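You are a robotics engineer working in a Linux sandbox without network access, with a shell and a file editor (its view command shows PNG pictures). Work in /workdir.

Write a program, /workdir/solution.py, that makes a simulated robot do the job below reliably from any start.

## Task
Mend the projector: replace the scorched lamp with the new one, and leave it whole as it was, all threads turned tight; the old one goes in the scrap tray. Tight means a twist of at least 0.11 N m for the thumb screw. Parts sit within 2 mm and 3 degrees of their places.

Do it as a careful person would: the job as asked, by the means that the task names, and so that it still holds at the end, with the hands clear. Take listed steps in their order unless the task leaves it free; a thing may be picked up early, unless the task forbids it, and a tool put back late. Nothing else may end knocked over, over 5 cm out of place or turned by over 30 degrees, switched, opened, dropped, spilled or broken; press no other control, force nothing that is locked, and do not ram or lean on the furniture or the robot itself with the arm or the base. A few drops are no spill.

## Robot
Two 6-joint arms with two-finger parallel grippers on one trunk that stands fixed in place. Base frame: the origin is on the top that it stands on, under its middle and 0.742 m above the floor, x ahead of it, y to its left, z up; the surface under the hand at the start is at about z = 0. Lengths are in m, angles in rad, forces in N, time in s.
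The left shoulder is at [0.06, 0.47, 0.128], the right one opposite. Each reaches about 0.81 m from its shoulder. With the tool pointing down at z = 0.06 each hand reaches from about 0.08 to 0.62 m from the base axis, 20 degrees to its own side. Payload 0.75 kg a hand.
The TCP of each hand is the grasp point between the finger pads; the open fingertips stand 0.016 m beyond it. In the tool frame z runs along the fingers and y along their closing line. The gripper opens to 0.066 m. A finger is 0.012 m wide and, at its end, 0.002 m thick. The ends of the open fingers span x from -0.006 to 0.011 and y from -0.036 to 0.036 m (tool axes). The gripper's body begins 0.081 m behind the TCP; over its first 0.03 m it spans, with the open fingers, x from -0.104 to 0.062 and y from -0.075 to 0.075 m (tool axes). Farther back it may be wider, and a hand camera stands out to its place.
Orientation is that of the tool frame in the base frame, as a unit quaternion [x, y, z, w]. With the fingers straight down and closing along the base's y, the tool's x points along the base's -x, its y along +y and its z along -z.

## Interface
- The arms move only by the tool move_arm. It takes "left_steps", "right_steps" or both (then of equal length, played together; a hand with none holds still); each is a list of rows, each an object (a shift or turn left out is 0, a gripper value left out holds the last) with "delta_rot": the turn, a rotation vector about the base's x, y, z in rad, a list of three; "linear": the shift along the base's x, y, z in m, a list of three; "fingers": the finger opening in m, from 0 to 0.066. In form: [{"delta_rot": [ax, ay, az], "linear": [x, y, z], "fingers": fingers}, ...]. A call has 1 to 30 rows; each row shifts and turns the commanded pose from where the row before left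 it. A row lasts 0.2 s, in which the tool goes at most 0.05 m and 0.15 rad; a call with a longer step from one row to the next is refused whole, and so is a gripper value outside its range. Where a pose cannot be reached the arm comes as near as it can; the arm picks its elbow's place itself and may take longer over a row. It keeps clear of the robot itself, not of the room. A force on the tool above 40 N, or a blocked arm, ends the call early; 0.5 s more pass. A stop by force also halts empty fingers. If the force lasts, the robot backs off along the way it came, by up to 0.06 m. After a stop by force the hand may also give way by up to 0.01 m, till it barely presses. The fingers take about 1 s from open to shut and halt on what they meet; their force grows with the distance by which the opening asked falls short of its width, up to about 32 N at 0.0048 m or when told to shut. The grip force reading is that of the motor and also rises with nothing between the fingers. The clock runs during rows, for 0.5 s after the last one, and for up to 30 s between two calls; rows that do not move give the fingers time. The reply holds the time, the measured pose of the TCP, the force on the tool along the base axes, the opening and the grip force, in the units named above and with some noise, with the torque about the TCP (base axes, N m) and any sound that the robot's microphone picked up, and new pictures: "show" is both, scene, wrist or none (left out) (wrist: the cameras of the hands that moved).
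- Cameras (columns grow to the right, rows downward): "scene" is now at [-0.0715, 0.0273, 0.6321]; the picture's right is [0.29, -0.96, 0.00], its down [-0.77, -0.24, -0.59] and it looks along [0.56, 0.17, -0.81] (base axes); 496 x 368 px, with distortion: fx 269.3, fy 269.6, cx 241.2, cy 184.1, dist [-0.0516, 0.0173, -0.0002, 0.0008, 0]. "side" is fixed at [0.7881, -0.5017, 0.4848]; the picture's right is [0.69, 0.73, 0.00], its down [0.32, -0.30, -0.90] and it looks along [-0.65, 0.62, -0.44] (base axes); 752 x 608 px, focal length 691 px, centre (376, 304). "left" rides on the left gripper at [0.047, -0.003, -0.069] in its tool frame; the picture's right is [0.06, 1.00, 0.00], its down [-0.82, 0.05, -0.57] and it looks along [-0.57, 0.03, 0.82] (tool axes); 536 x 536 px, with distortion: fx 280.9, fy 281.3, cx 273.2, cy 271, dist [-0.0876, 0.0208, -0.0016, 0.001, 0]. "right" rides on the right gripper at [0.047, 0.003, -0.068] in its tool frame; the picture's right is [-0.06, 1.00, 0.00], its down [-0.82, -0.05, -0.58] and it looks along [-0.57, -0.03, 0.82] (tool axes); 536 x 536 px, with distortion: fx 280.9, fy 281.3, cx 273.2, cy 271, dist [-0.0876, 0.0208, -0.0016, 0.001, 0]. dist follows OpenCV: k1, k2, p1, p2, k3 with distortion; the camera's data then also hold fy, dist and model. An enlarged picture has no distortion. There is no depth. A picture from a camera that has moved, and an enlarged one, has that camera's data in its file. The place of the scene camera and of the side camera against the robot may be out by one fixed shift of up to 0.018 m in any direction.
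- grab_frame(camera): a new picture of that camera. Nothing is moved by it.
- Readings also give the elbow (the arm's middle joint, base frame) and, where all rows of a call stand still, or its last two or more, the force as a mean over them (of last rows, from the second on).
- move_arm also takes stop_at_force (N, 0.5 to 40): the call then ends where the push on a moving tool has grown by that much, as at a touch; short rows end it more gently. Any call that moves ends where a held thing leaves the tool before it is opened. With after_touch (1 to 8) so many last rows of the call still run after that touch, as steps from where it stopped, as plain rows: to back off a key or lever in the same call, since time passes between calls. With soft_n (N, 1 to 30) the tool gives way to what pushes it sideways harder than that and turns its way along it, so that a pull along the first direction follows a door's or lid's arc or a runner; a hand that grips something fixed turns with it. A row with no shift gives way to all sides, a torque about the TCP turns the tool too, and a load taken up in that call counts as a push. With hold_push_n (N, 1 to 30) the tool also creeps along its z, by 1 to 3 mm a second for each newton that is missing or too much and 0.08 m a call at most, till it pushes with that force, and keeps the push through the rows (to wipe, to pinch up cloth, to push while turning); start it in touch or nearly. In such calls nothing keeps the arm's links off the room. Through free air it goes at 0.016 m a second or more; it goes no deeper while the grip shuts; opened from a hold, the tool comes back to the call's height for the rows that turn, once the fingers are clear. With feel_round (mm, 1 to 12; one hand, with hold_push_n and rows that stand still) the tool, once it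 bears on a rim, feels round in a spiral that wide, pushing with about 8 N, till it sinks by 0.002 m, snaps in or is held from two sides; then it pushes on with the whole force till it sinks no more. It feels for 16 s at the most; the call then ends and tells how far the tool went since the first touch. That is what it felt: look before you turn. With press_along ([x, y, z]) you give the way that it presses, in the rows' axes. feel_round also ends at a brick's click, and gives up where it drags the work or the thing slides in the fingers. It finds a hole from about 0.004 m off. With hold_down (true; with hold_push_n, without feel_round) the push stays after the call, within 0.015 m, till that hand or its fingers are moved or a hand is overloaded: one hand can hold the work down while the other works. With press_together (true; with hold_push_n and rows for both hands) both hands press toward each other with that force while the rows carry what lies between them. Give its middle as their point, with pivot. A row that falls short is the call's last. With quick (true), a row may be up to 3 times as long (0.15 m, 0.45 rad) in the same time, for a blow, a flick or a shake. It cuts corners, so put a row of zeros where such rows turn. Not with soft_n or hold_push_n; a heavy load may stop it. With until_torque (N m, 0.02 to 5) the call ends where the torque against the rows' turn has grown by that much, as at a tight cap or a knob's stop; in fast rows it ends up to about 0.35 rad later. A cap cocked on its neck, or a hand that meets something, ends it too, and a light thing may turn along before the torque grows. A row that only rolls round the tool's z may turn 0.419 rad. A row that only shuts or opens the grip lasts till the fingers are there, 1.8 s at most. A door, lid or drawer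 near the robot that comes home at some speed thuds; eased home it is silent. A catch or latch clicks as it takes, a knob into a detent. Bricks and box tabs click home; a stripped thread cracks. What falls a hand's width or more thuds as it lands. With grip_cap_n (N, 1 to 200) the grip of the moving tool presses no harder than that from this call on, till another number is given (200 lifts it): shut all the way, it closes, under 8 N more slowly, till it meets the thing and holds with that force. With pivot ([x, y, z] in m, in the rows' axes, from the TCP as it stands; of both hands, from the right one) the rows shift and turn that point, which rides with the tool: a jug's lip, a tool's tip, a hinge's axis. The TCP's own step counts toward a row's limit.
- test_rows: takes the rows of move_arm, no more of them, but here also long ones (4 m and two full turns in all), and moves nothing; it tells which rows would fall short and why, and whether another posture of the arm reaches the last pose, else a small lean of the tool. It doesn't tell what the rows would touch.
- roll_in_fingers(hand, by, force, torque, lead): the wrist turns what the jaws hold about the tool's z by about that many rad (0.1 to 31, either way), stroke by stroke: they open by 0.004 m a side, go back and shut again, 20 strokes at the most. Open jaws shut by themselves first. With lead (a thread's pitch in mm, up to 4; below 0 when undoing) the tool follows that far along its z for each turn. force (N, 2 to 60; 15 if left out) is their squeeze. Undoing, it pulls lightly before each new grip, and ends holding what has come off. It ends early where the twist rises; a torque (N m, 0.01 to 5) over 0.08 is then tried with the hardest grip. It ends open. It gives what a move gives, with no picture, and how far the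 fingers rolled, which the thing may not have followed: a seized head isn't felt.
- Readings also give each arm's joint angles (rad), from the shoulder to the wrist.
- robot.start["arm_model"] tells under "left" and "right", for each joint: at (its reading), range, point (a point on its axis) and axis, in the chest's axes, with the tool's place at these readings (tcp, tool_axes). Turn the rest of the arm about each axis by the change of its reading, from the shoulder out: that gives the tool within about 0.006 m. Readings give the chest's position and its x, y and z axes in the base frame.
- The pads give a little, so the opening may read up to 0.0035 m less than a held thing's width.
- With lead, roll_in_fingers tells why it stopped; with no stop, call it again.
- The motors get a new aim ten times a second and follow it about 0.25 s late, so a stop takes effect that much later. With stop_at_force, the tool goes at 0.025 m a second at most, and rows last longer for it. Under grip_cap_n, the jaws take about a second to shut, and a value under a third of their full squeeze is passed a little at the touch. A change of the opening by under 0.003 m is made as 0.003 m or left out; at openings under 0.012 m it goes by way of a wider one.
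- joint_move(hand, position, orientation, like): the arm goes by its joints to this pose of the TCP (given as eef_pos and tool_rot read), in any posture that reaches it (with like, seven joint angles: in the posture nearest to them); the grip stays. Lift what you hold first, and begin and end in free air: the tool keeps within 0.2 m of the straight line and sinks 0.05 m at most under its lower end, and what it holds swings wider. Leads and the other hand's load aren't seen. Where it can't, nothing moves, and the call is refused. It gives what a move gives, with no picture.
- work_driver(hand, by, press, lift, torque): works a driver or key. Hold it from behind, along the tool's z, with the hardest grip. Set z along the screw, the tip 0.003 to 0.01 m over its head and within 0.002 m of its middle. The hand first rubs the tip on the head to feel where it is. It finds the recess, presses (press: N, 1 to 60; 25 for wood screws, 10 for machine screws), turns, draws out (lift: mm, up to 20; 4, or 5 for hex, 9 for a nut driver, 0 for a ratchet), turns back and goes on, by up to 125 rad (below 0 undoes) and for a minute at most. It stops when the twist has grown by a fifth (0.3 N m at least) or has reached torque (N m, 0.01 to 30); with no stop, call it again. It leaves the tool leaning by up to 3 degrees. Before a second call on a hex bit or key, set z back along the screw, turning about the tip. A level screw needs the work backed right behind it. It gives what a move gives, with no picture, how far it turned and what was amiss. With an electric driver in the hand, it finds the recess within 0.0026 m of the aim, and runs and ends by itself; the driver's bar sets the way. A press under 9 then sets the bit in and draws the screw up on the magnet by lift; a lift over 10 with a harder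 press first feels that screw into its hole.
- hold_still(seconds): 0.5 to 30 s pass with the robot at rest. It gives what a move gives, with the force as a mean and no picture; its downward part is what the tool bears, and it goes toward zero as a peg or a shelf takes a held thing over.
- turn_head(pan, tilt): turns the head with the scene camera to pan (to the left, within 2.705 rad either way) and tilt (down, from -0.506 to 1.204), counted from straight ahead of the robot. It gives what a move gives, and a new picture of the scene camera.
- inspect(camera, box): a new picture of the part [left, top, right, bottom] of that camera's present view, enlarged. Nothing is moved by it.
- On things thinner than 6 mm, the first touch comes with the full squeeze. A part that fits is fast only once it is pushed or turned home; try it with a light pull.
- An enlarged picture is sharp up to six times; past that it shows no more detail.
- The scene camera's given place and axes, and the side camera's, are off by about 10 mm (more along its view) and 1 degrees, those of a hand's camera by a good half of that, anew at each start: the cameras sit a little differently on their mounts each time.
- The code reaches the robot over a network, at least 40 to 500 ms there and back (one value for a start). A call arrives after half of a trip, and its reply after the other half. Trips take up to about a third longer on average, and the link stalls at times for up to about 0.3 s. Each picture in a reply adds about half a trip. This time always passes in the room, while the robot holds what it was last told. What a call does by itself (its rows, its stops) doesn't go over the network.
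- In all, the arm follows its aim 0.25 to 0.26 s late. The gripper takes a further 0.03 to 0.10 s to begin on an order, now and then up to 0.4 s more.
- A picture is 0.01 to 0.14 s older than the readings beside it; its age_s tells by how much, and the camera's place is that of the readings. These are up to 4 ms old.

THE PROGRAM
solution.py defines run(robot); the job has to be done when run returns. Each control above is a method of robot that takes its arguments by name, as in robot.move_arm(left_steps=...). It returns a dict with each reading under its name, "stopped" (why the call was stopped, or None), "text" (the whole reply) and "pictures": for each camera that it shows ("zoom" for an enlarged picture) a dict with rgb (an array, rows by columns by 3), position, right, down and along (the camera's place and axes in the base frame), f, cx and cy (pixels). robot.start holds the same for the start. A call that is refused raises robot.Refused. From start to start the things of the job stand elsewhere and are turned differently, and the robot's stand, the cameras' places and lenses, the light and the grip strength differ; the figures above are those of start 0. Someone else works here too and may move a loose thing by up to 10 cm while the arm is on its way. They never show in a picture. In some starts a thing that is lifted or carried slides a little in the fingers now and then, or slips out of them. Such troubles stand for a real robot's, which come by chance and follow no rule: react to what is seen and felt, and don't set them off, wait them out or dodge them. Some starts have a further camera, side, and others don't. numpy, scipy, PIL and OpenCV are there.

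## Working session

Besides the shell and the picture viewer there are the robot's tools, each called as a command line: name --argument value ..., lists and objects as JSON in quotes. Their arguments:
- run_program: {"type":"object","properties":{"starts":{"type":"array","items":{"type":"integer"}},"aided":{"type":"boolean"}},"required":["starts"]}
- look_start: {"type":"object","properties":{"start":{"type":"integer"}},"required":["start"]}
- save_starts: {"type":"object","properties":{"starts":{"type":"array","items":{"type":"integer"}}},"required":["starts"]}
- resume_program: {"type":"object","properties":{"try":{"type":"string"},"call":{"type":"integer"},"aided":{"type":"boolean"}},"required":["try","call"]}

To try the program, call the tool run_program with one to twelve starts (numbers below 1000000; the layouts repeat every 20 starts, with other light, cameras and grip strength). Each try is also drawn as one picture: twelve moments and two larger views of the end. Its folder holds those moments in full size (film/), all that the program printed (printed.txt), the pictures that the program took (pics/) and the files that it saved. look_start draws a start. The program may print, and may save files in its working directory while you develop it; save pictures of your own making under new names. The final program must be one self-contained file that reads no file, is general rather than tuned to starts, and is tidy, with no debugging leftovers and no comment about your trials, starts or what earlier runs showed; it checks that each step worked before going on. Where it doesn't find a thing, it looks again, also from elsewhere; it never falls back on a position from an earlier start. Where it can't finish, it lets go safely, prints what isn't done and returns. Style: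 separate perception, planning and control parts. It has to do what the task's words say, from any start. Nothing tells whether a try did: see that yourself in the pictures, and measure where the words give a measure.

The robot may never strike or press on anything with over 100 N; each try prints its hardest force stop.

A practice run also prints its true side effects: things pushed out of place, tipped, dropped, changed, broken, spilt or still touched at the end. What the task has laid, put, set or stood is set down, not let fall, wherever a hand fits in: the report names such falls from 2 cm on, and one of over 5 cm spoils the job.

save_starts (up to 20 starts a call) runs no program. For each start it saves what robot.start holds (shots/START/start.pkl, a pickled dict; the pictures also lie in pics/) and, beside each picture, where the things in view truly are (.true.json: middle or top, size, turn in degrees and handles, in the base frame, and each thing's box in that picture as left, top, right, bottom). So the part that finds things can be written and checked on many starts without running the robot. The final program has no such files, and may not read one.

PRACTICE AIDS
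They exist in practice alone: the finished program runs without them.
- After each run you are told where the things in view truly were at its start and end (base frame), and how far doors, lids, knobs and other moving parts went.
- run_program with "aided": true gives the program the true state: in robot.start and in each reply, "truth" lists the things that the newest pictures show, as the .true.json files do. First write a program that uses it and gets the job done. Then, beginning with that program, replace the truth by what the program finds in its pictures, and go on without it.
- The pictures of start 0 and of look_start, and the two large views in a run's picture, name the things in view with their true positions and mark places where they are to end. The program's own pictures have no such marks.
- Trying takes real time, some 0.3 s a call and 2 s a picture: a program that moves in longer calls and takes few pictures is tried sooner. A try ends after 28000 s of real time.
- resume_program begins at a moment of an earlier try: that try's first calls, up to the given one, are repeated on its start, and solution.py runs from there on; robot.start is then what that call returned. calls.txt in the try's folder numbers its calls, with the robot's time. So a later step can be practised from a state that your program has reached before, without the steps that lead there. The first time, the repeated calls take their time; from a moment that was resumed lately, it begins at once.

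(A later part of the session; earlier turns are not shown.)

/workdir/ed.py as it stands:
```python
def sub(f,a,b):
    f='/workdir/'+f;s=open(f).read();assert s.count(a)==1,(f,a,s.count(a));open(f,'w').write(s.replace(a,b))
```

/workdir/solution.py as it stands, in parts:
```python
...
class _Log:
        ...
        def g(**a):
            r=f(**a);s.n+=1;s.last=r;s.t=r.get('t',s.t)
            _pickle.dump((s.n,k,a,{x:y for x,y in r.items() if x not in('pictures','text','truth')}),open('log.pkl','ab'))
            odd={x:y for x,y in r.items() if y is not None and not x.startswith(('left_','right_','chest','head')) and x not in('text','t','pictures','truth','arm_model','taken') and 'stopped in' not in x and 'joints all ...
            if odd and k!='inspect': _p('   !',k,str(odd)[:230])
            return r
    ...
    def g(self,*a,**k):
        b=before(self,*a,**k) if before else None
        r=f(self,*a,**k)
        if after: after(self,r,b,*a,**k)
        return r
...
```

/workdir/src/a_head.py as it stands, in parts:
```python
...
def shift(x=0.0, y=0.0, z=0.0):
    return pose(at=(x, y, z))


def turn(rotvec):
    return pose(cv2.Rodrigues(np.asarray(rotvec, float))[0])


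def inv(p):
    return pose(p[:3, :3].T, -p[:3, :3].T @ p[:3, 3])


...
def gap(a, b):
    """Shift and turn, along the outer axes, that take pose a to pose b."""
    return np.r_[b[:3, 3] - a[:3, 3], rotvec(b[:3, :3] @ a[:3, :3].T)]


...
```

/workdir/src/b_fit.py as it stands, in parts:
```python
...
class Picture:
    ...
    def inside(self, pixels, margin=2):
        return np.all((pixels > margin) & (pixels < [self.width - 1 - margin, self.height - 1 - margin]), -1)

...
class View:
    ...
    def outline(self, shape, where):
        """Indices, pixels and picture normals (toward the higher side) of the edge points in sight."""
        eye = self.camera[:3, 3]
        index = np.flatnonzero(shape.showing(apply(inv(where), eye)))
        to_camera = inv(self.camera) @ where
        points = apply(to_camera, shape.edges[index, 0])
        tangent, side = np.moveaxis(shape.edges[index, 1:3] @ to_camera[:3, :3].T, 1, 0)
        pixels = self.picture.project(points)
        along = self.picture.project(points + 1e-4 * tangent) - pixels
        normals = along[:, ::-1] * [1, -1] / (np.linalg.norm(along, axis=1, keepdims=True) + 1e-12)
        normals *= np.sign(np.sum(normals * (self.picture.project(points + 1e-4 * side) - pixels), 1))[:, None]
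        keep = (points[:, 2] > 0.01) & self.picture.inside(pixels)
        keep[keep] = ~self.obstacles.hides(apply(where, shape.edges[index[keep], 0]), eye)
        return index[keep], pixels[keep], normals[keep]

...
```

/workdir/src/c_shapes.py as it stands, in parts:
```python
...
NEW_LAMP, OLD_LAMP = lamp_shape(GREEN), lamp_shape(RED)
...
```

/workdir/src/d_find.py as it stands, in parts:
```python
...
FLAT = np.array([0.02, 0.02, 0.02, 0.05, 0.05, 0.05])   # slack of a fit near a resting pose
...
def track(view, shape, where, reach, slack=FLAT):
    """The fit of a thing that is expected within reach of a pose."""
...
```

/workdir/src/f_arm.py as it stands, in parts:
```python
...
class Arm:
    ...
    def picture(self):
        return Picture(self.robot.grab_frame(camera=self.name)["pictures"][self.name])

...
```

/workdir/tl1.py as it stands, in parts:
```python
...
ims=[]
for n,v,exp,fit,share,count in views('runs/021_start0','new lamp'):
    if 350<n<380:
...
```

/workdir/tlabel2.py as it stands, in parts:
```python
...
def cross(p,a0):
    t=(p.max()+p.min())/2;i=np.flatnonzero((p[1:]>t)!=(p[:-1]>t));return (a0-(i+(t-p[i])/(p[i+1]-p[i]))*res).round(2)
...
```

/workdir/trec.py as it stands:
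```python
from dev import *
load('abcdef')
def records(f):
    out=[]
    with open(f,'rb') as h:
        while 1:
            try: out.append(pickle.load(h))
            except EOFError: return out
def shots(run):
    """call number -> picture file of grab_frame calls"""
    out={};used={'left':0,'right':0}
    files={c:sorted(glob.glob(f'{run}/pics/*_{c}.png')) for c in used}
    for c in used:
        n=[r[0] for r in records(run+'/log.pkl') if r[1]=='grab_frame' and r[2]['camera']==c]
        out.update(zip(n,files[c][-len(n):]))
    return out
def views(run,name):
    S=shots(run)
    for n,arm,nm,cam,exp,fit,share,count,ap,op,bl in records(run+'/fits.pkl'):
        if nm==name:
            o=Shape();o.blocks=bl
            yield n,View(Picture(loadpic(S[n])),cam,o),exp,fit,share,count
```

View /workdir/v/a.jpg

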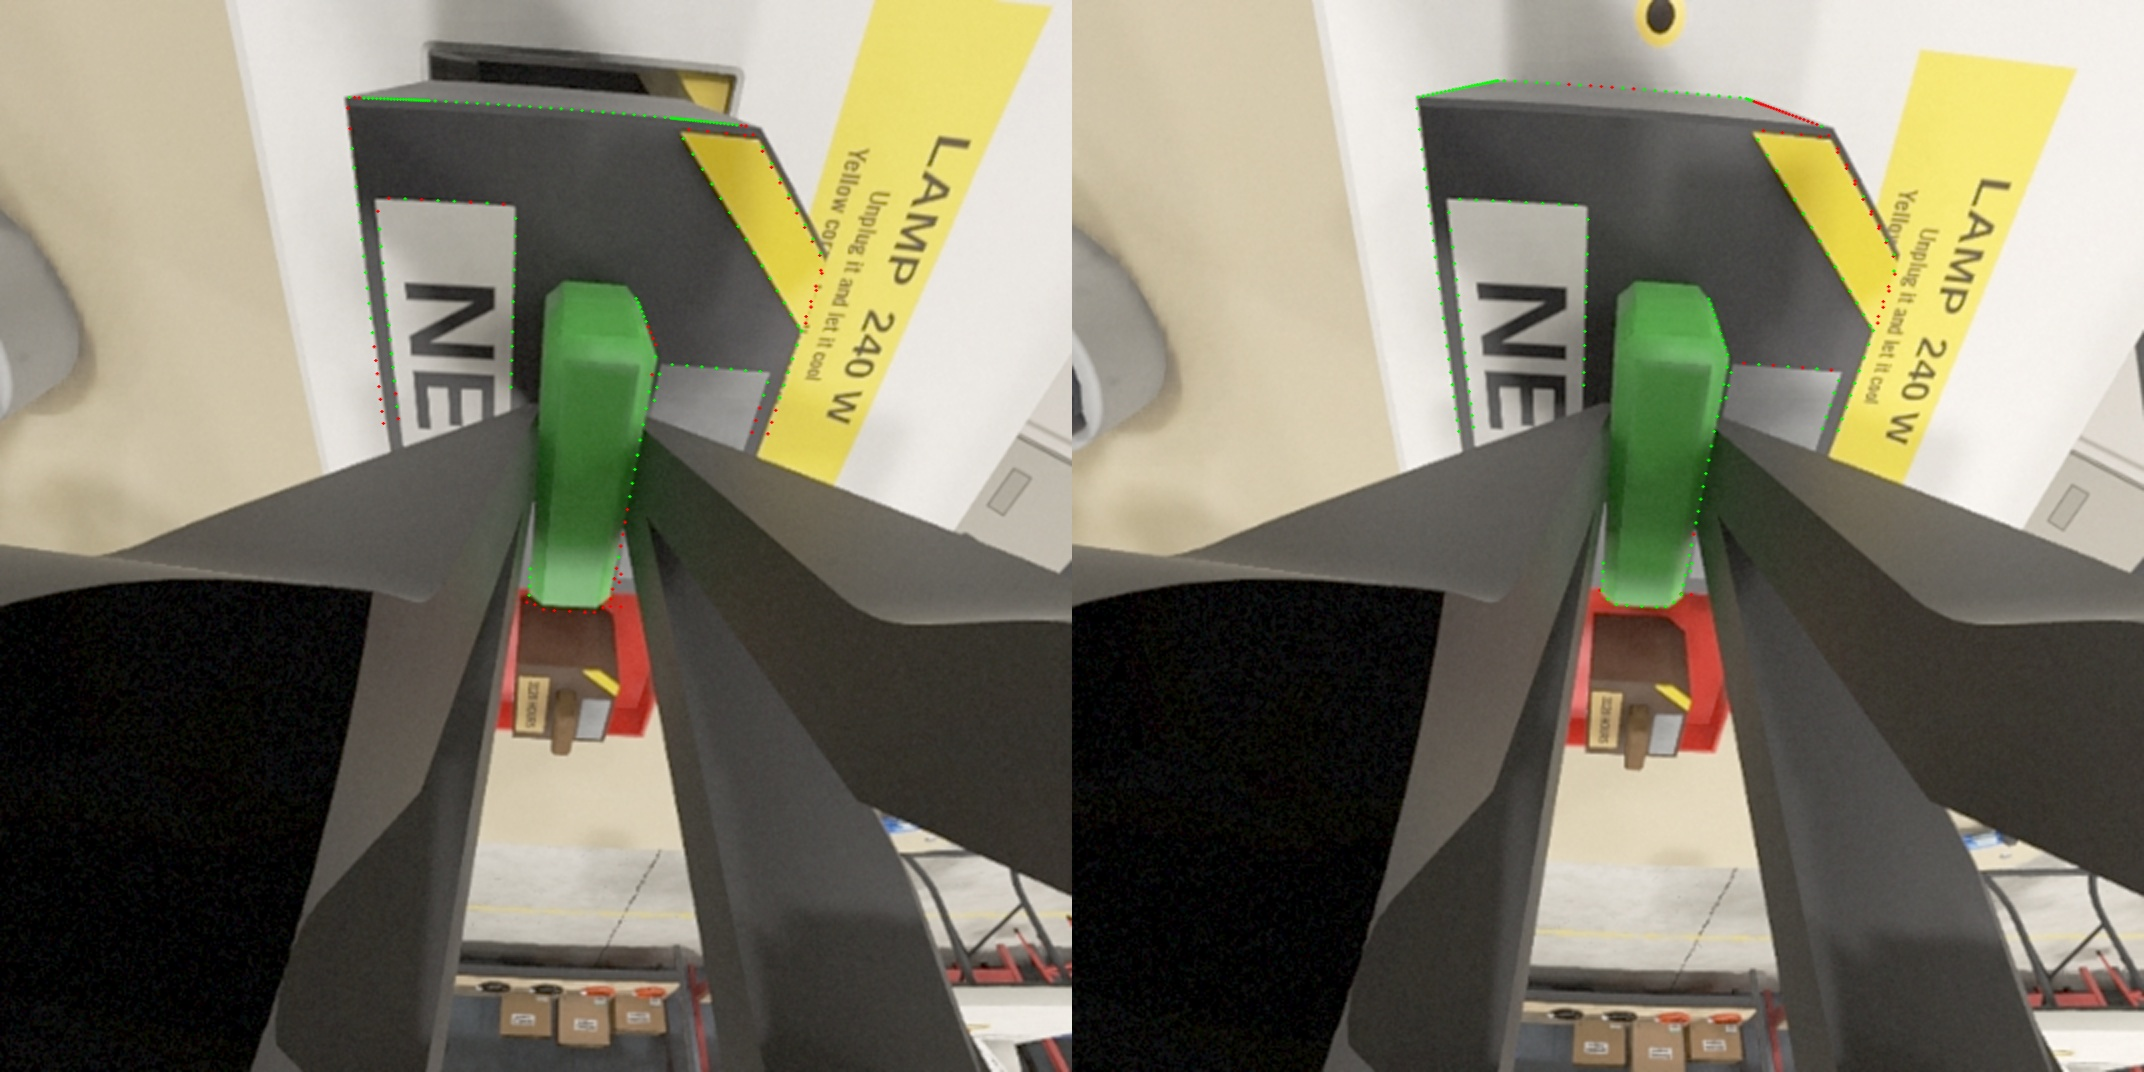

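```bash
cd /workdir && ls *.py && python3 - <<'E'
from ed import sub
sub('src/b_fit.py','''        keep = (points[:, 2] > 0.01) & self.picture.inside(pixels)
''','''        broadside = np.linalg.norm(np.cross(points, tangent), axis=1) / np.linalg.norm(points, axis=1)
        thinned = index * 0.618 % 1 < 1.3 * broadside      # foreshortened edges would count for too much
        keep = thinned & (points[:, 2] > 0.01) & self.picture.inside(pixels)
''')
E
cat > tl2.py <<'E'
from trec import *
np.set_printoptions(precision=1,suppress=True,linewidth=170)
for n,v,exp,fit,share,count in views('runs/021_start0','new lamp'):
    if n==366: T=inv(v.camera)@fit
for n,v,exp,fit,share,count in views('runs/021_start0','new lamp'):
    if 350<n<382 and n!=351:
        for off in(0,-.06,.06):
            for nm,sl in(('flat',FLAT),('mid',np.repeat([.002,.02],3)),):
                e=v.camera@T
                f=track(v,NEW_LAMP,e@shift(z=.013)@turn(X*off)@shift(z=-.013),.015,sl);g=gap(e,f.pose);print(n,off,nm,round(f.share,2),int(f.count),round(f.firmness,2),g[:3]*1e3,np.degrees(g[3:]))
E
python3 tl2.py
```

```text
ana1.py
ana2.py
build.py
dev.py
devtail.py
e_ramp.py
ed.py
exp.py
fitbay.py
fitfing.py
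fitlamp.py
fitproj.py
h_tap.py
mdl.py
mk_exp.py
mont.py
solution.py
tbias.py
tcov.py
tdyn.py
tfind.py
tl1.py
tlabel.py
tlabel2.py
tlamp.py
tloc.py
tmask.py
tplan.py
trec.py
tscrew.py
358 0 flat 0.73 146 0.13 [-0.  -0.1  0. ] [ 0.  -0.1 -0.2]
358 0 mid 0.73 146 0.13 [-0.  -0.1  0. ] [ 0.  -0.1 -0.2]
358 -0.06 flat 0.69 138 0.36 [-0. -0.  1.] [-3.3 -0.3  0.1]
358 -0.06 mid 0.7 139 0.38 [-0. -0.  1.] [-3.3 -0.3  0.1]
358 0.06 flat 0.59 120 0.37 [-0.1  0.1 -0.3] [ 3.5 -0.2 -0.5]
358 0.06 mid 0.59 120 0.37 [-0.1  0.1 -0.3] [ 3.5 -0.2 -0.5]
366 0 flat 0.83 165 0.62 [-0.  -0.1 -0. ] [ 0.1  0.  -0.2]
366 0 mid 0.84 166 0.62 [-0.  -0.1 -0. ] [ 0.1  0.  -0.2]
366 -0.06 flat 0.83 165 0.61 [-0.  -0.1 -0. ] [ 0.1  0.  -0.2]
366 -0.06 mid 0.83 165 0.61 [-0.  -0.1 -0. ] [ 0.1  0.  -0.2]
366 0.06 flat 0.83 164 0.6 [-0.  -0.1 -0. ] [ 0.1  0.  -0.2]
366 0.06 mid 0.83 165 0.62 [-0.  -0.1 -0. ] [ 0.1  0.  -0.2]
372 0 flat 0.74 147 0.13 [-0.  -0.1  0. ] [ 0.   0.  -0.2]
372 0 mid 0.74 147 0.13 [-0.  -0.1  0. ] [ 0.   0.  -0.2]
372 -0.06 flat 0.7 140 0.36 [-0.  -0.   1.1] [-3.3 -0.3  0.1]
372 -0.06 mid 0.74 147 0.13 [-0.  -0.1  0. ] [ 0.   0.  -0.2]
372 0.06 flat 0.65 132 0.43 [-0.1  0.1 -0.2] [ 3.  -0.1 -0.5]
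372 0.06 mid 0.63 128 0.42 [-0.1  0.1 -0.2] [ 3.  -0.  -0.5]
377 0 flat 0.76 150 0.08 [-0.1 -0.1  0.1] [-0.1  0.2 -0.2]
377 0 mid 0.75 149 0.08 [-0.1 -0.1  0. ] [-0.   0.2 -0.2]
377 -0.06 flat 0.72 145 0.51 [-0.1 -0.1  1. ] [-3.4 -0.1  0.1]
377 -0.06 mid 0.73 146 0.52 [-0.  -0.1  1. ] [-3.4 -0.1  0.1]
377 0.06 flat 0.77 149 0.09 [-0.1 -0.1  0. ] [-0.   0.2 -0.2]
377 0.06 mid 0.78 148 0.22 [-0.  -0.1 -0.1] [ 0.5  0.2 -0.2]
379 0 flat 0.81 154 0.54 [-0.  -0.2 -0.2] [ 0.1  0.1 -0.1]
379 0 mid 0.81 153 0.52 [-0.  -0.2 -0.2] [ 0.1  0.1 -0.1]
379 -0.06 flat 0.78 156 0.57 [-0.  -0.2  0.7] [-3.5 -0.3  0.2]
379 -0.06 mid 0.78 156 0.57 [-0.  -0.2  0.7] [-3.5 -0.3  0.2]
379 0.06 flat 0.84 145 0.3 [-0.  -0.3 -0.1] [-0.6  0.  -0.1]
379 0.06 mid 0.83 144 0.3 [-0.  -0.3 -0.1] [-0.2  0.  -0.1]
381 0 flat 0.73 144 0.52 [-0.  -0.7  0.1] [-2.5 -0.   0. ]
381 0 mid 0.73 144 0.52 [ 0.  -0.7  0.1] [-2.5 -0.   0. ]
381 -0.06 flat 0.73 144 0.52 [-0.  -0.7  0.1] [-2.5 -0.   0. ]
381 -0.06 mid 0.73 144 0.51 [-0.  -0.7  0.1] [-2.6 -0.   0. ]
381 0.06 flat 0.73 145 0.52 [-0.  -0.7  0.1] [-2.5 -0.   0. ]
381 0.06 mid 0.73 145 0.51 [ 0.  -0.7  0.1] [-2.5 -0.   0. ]
```

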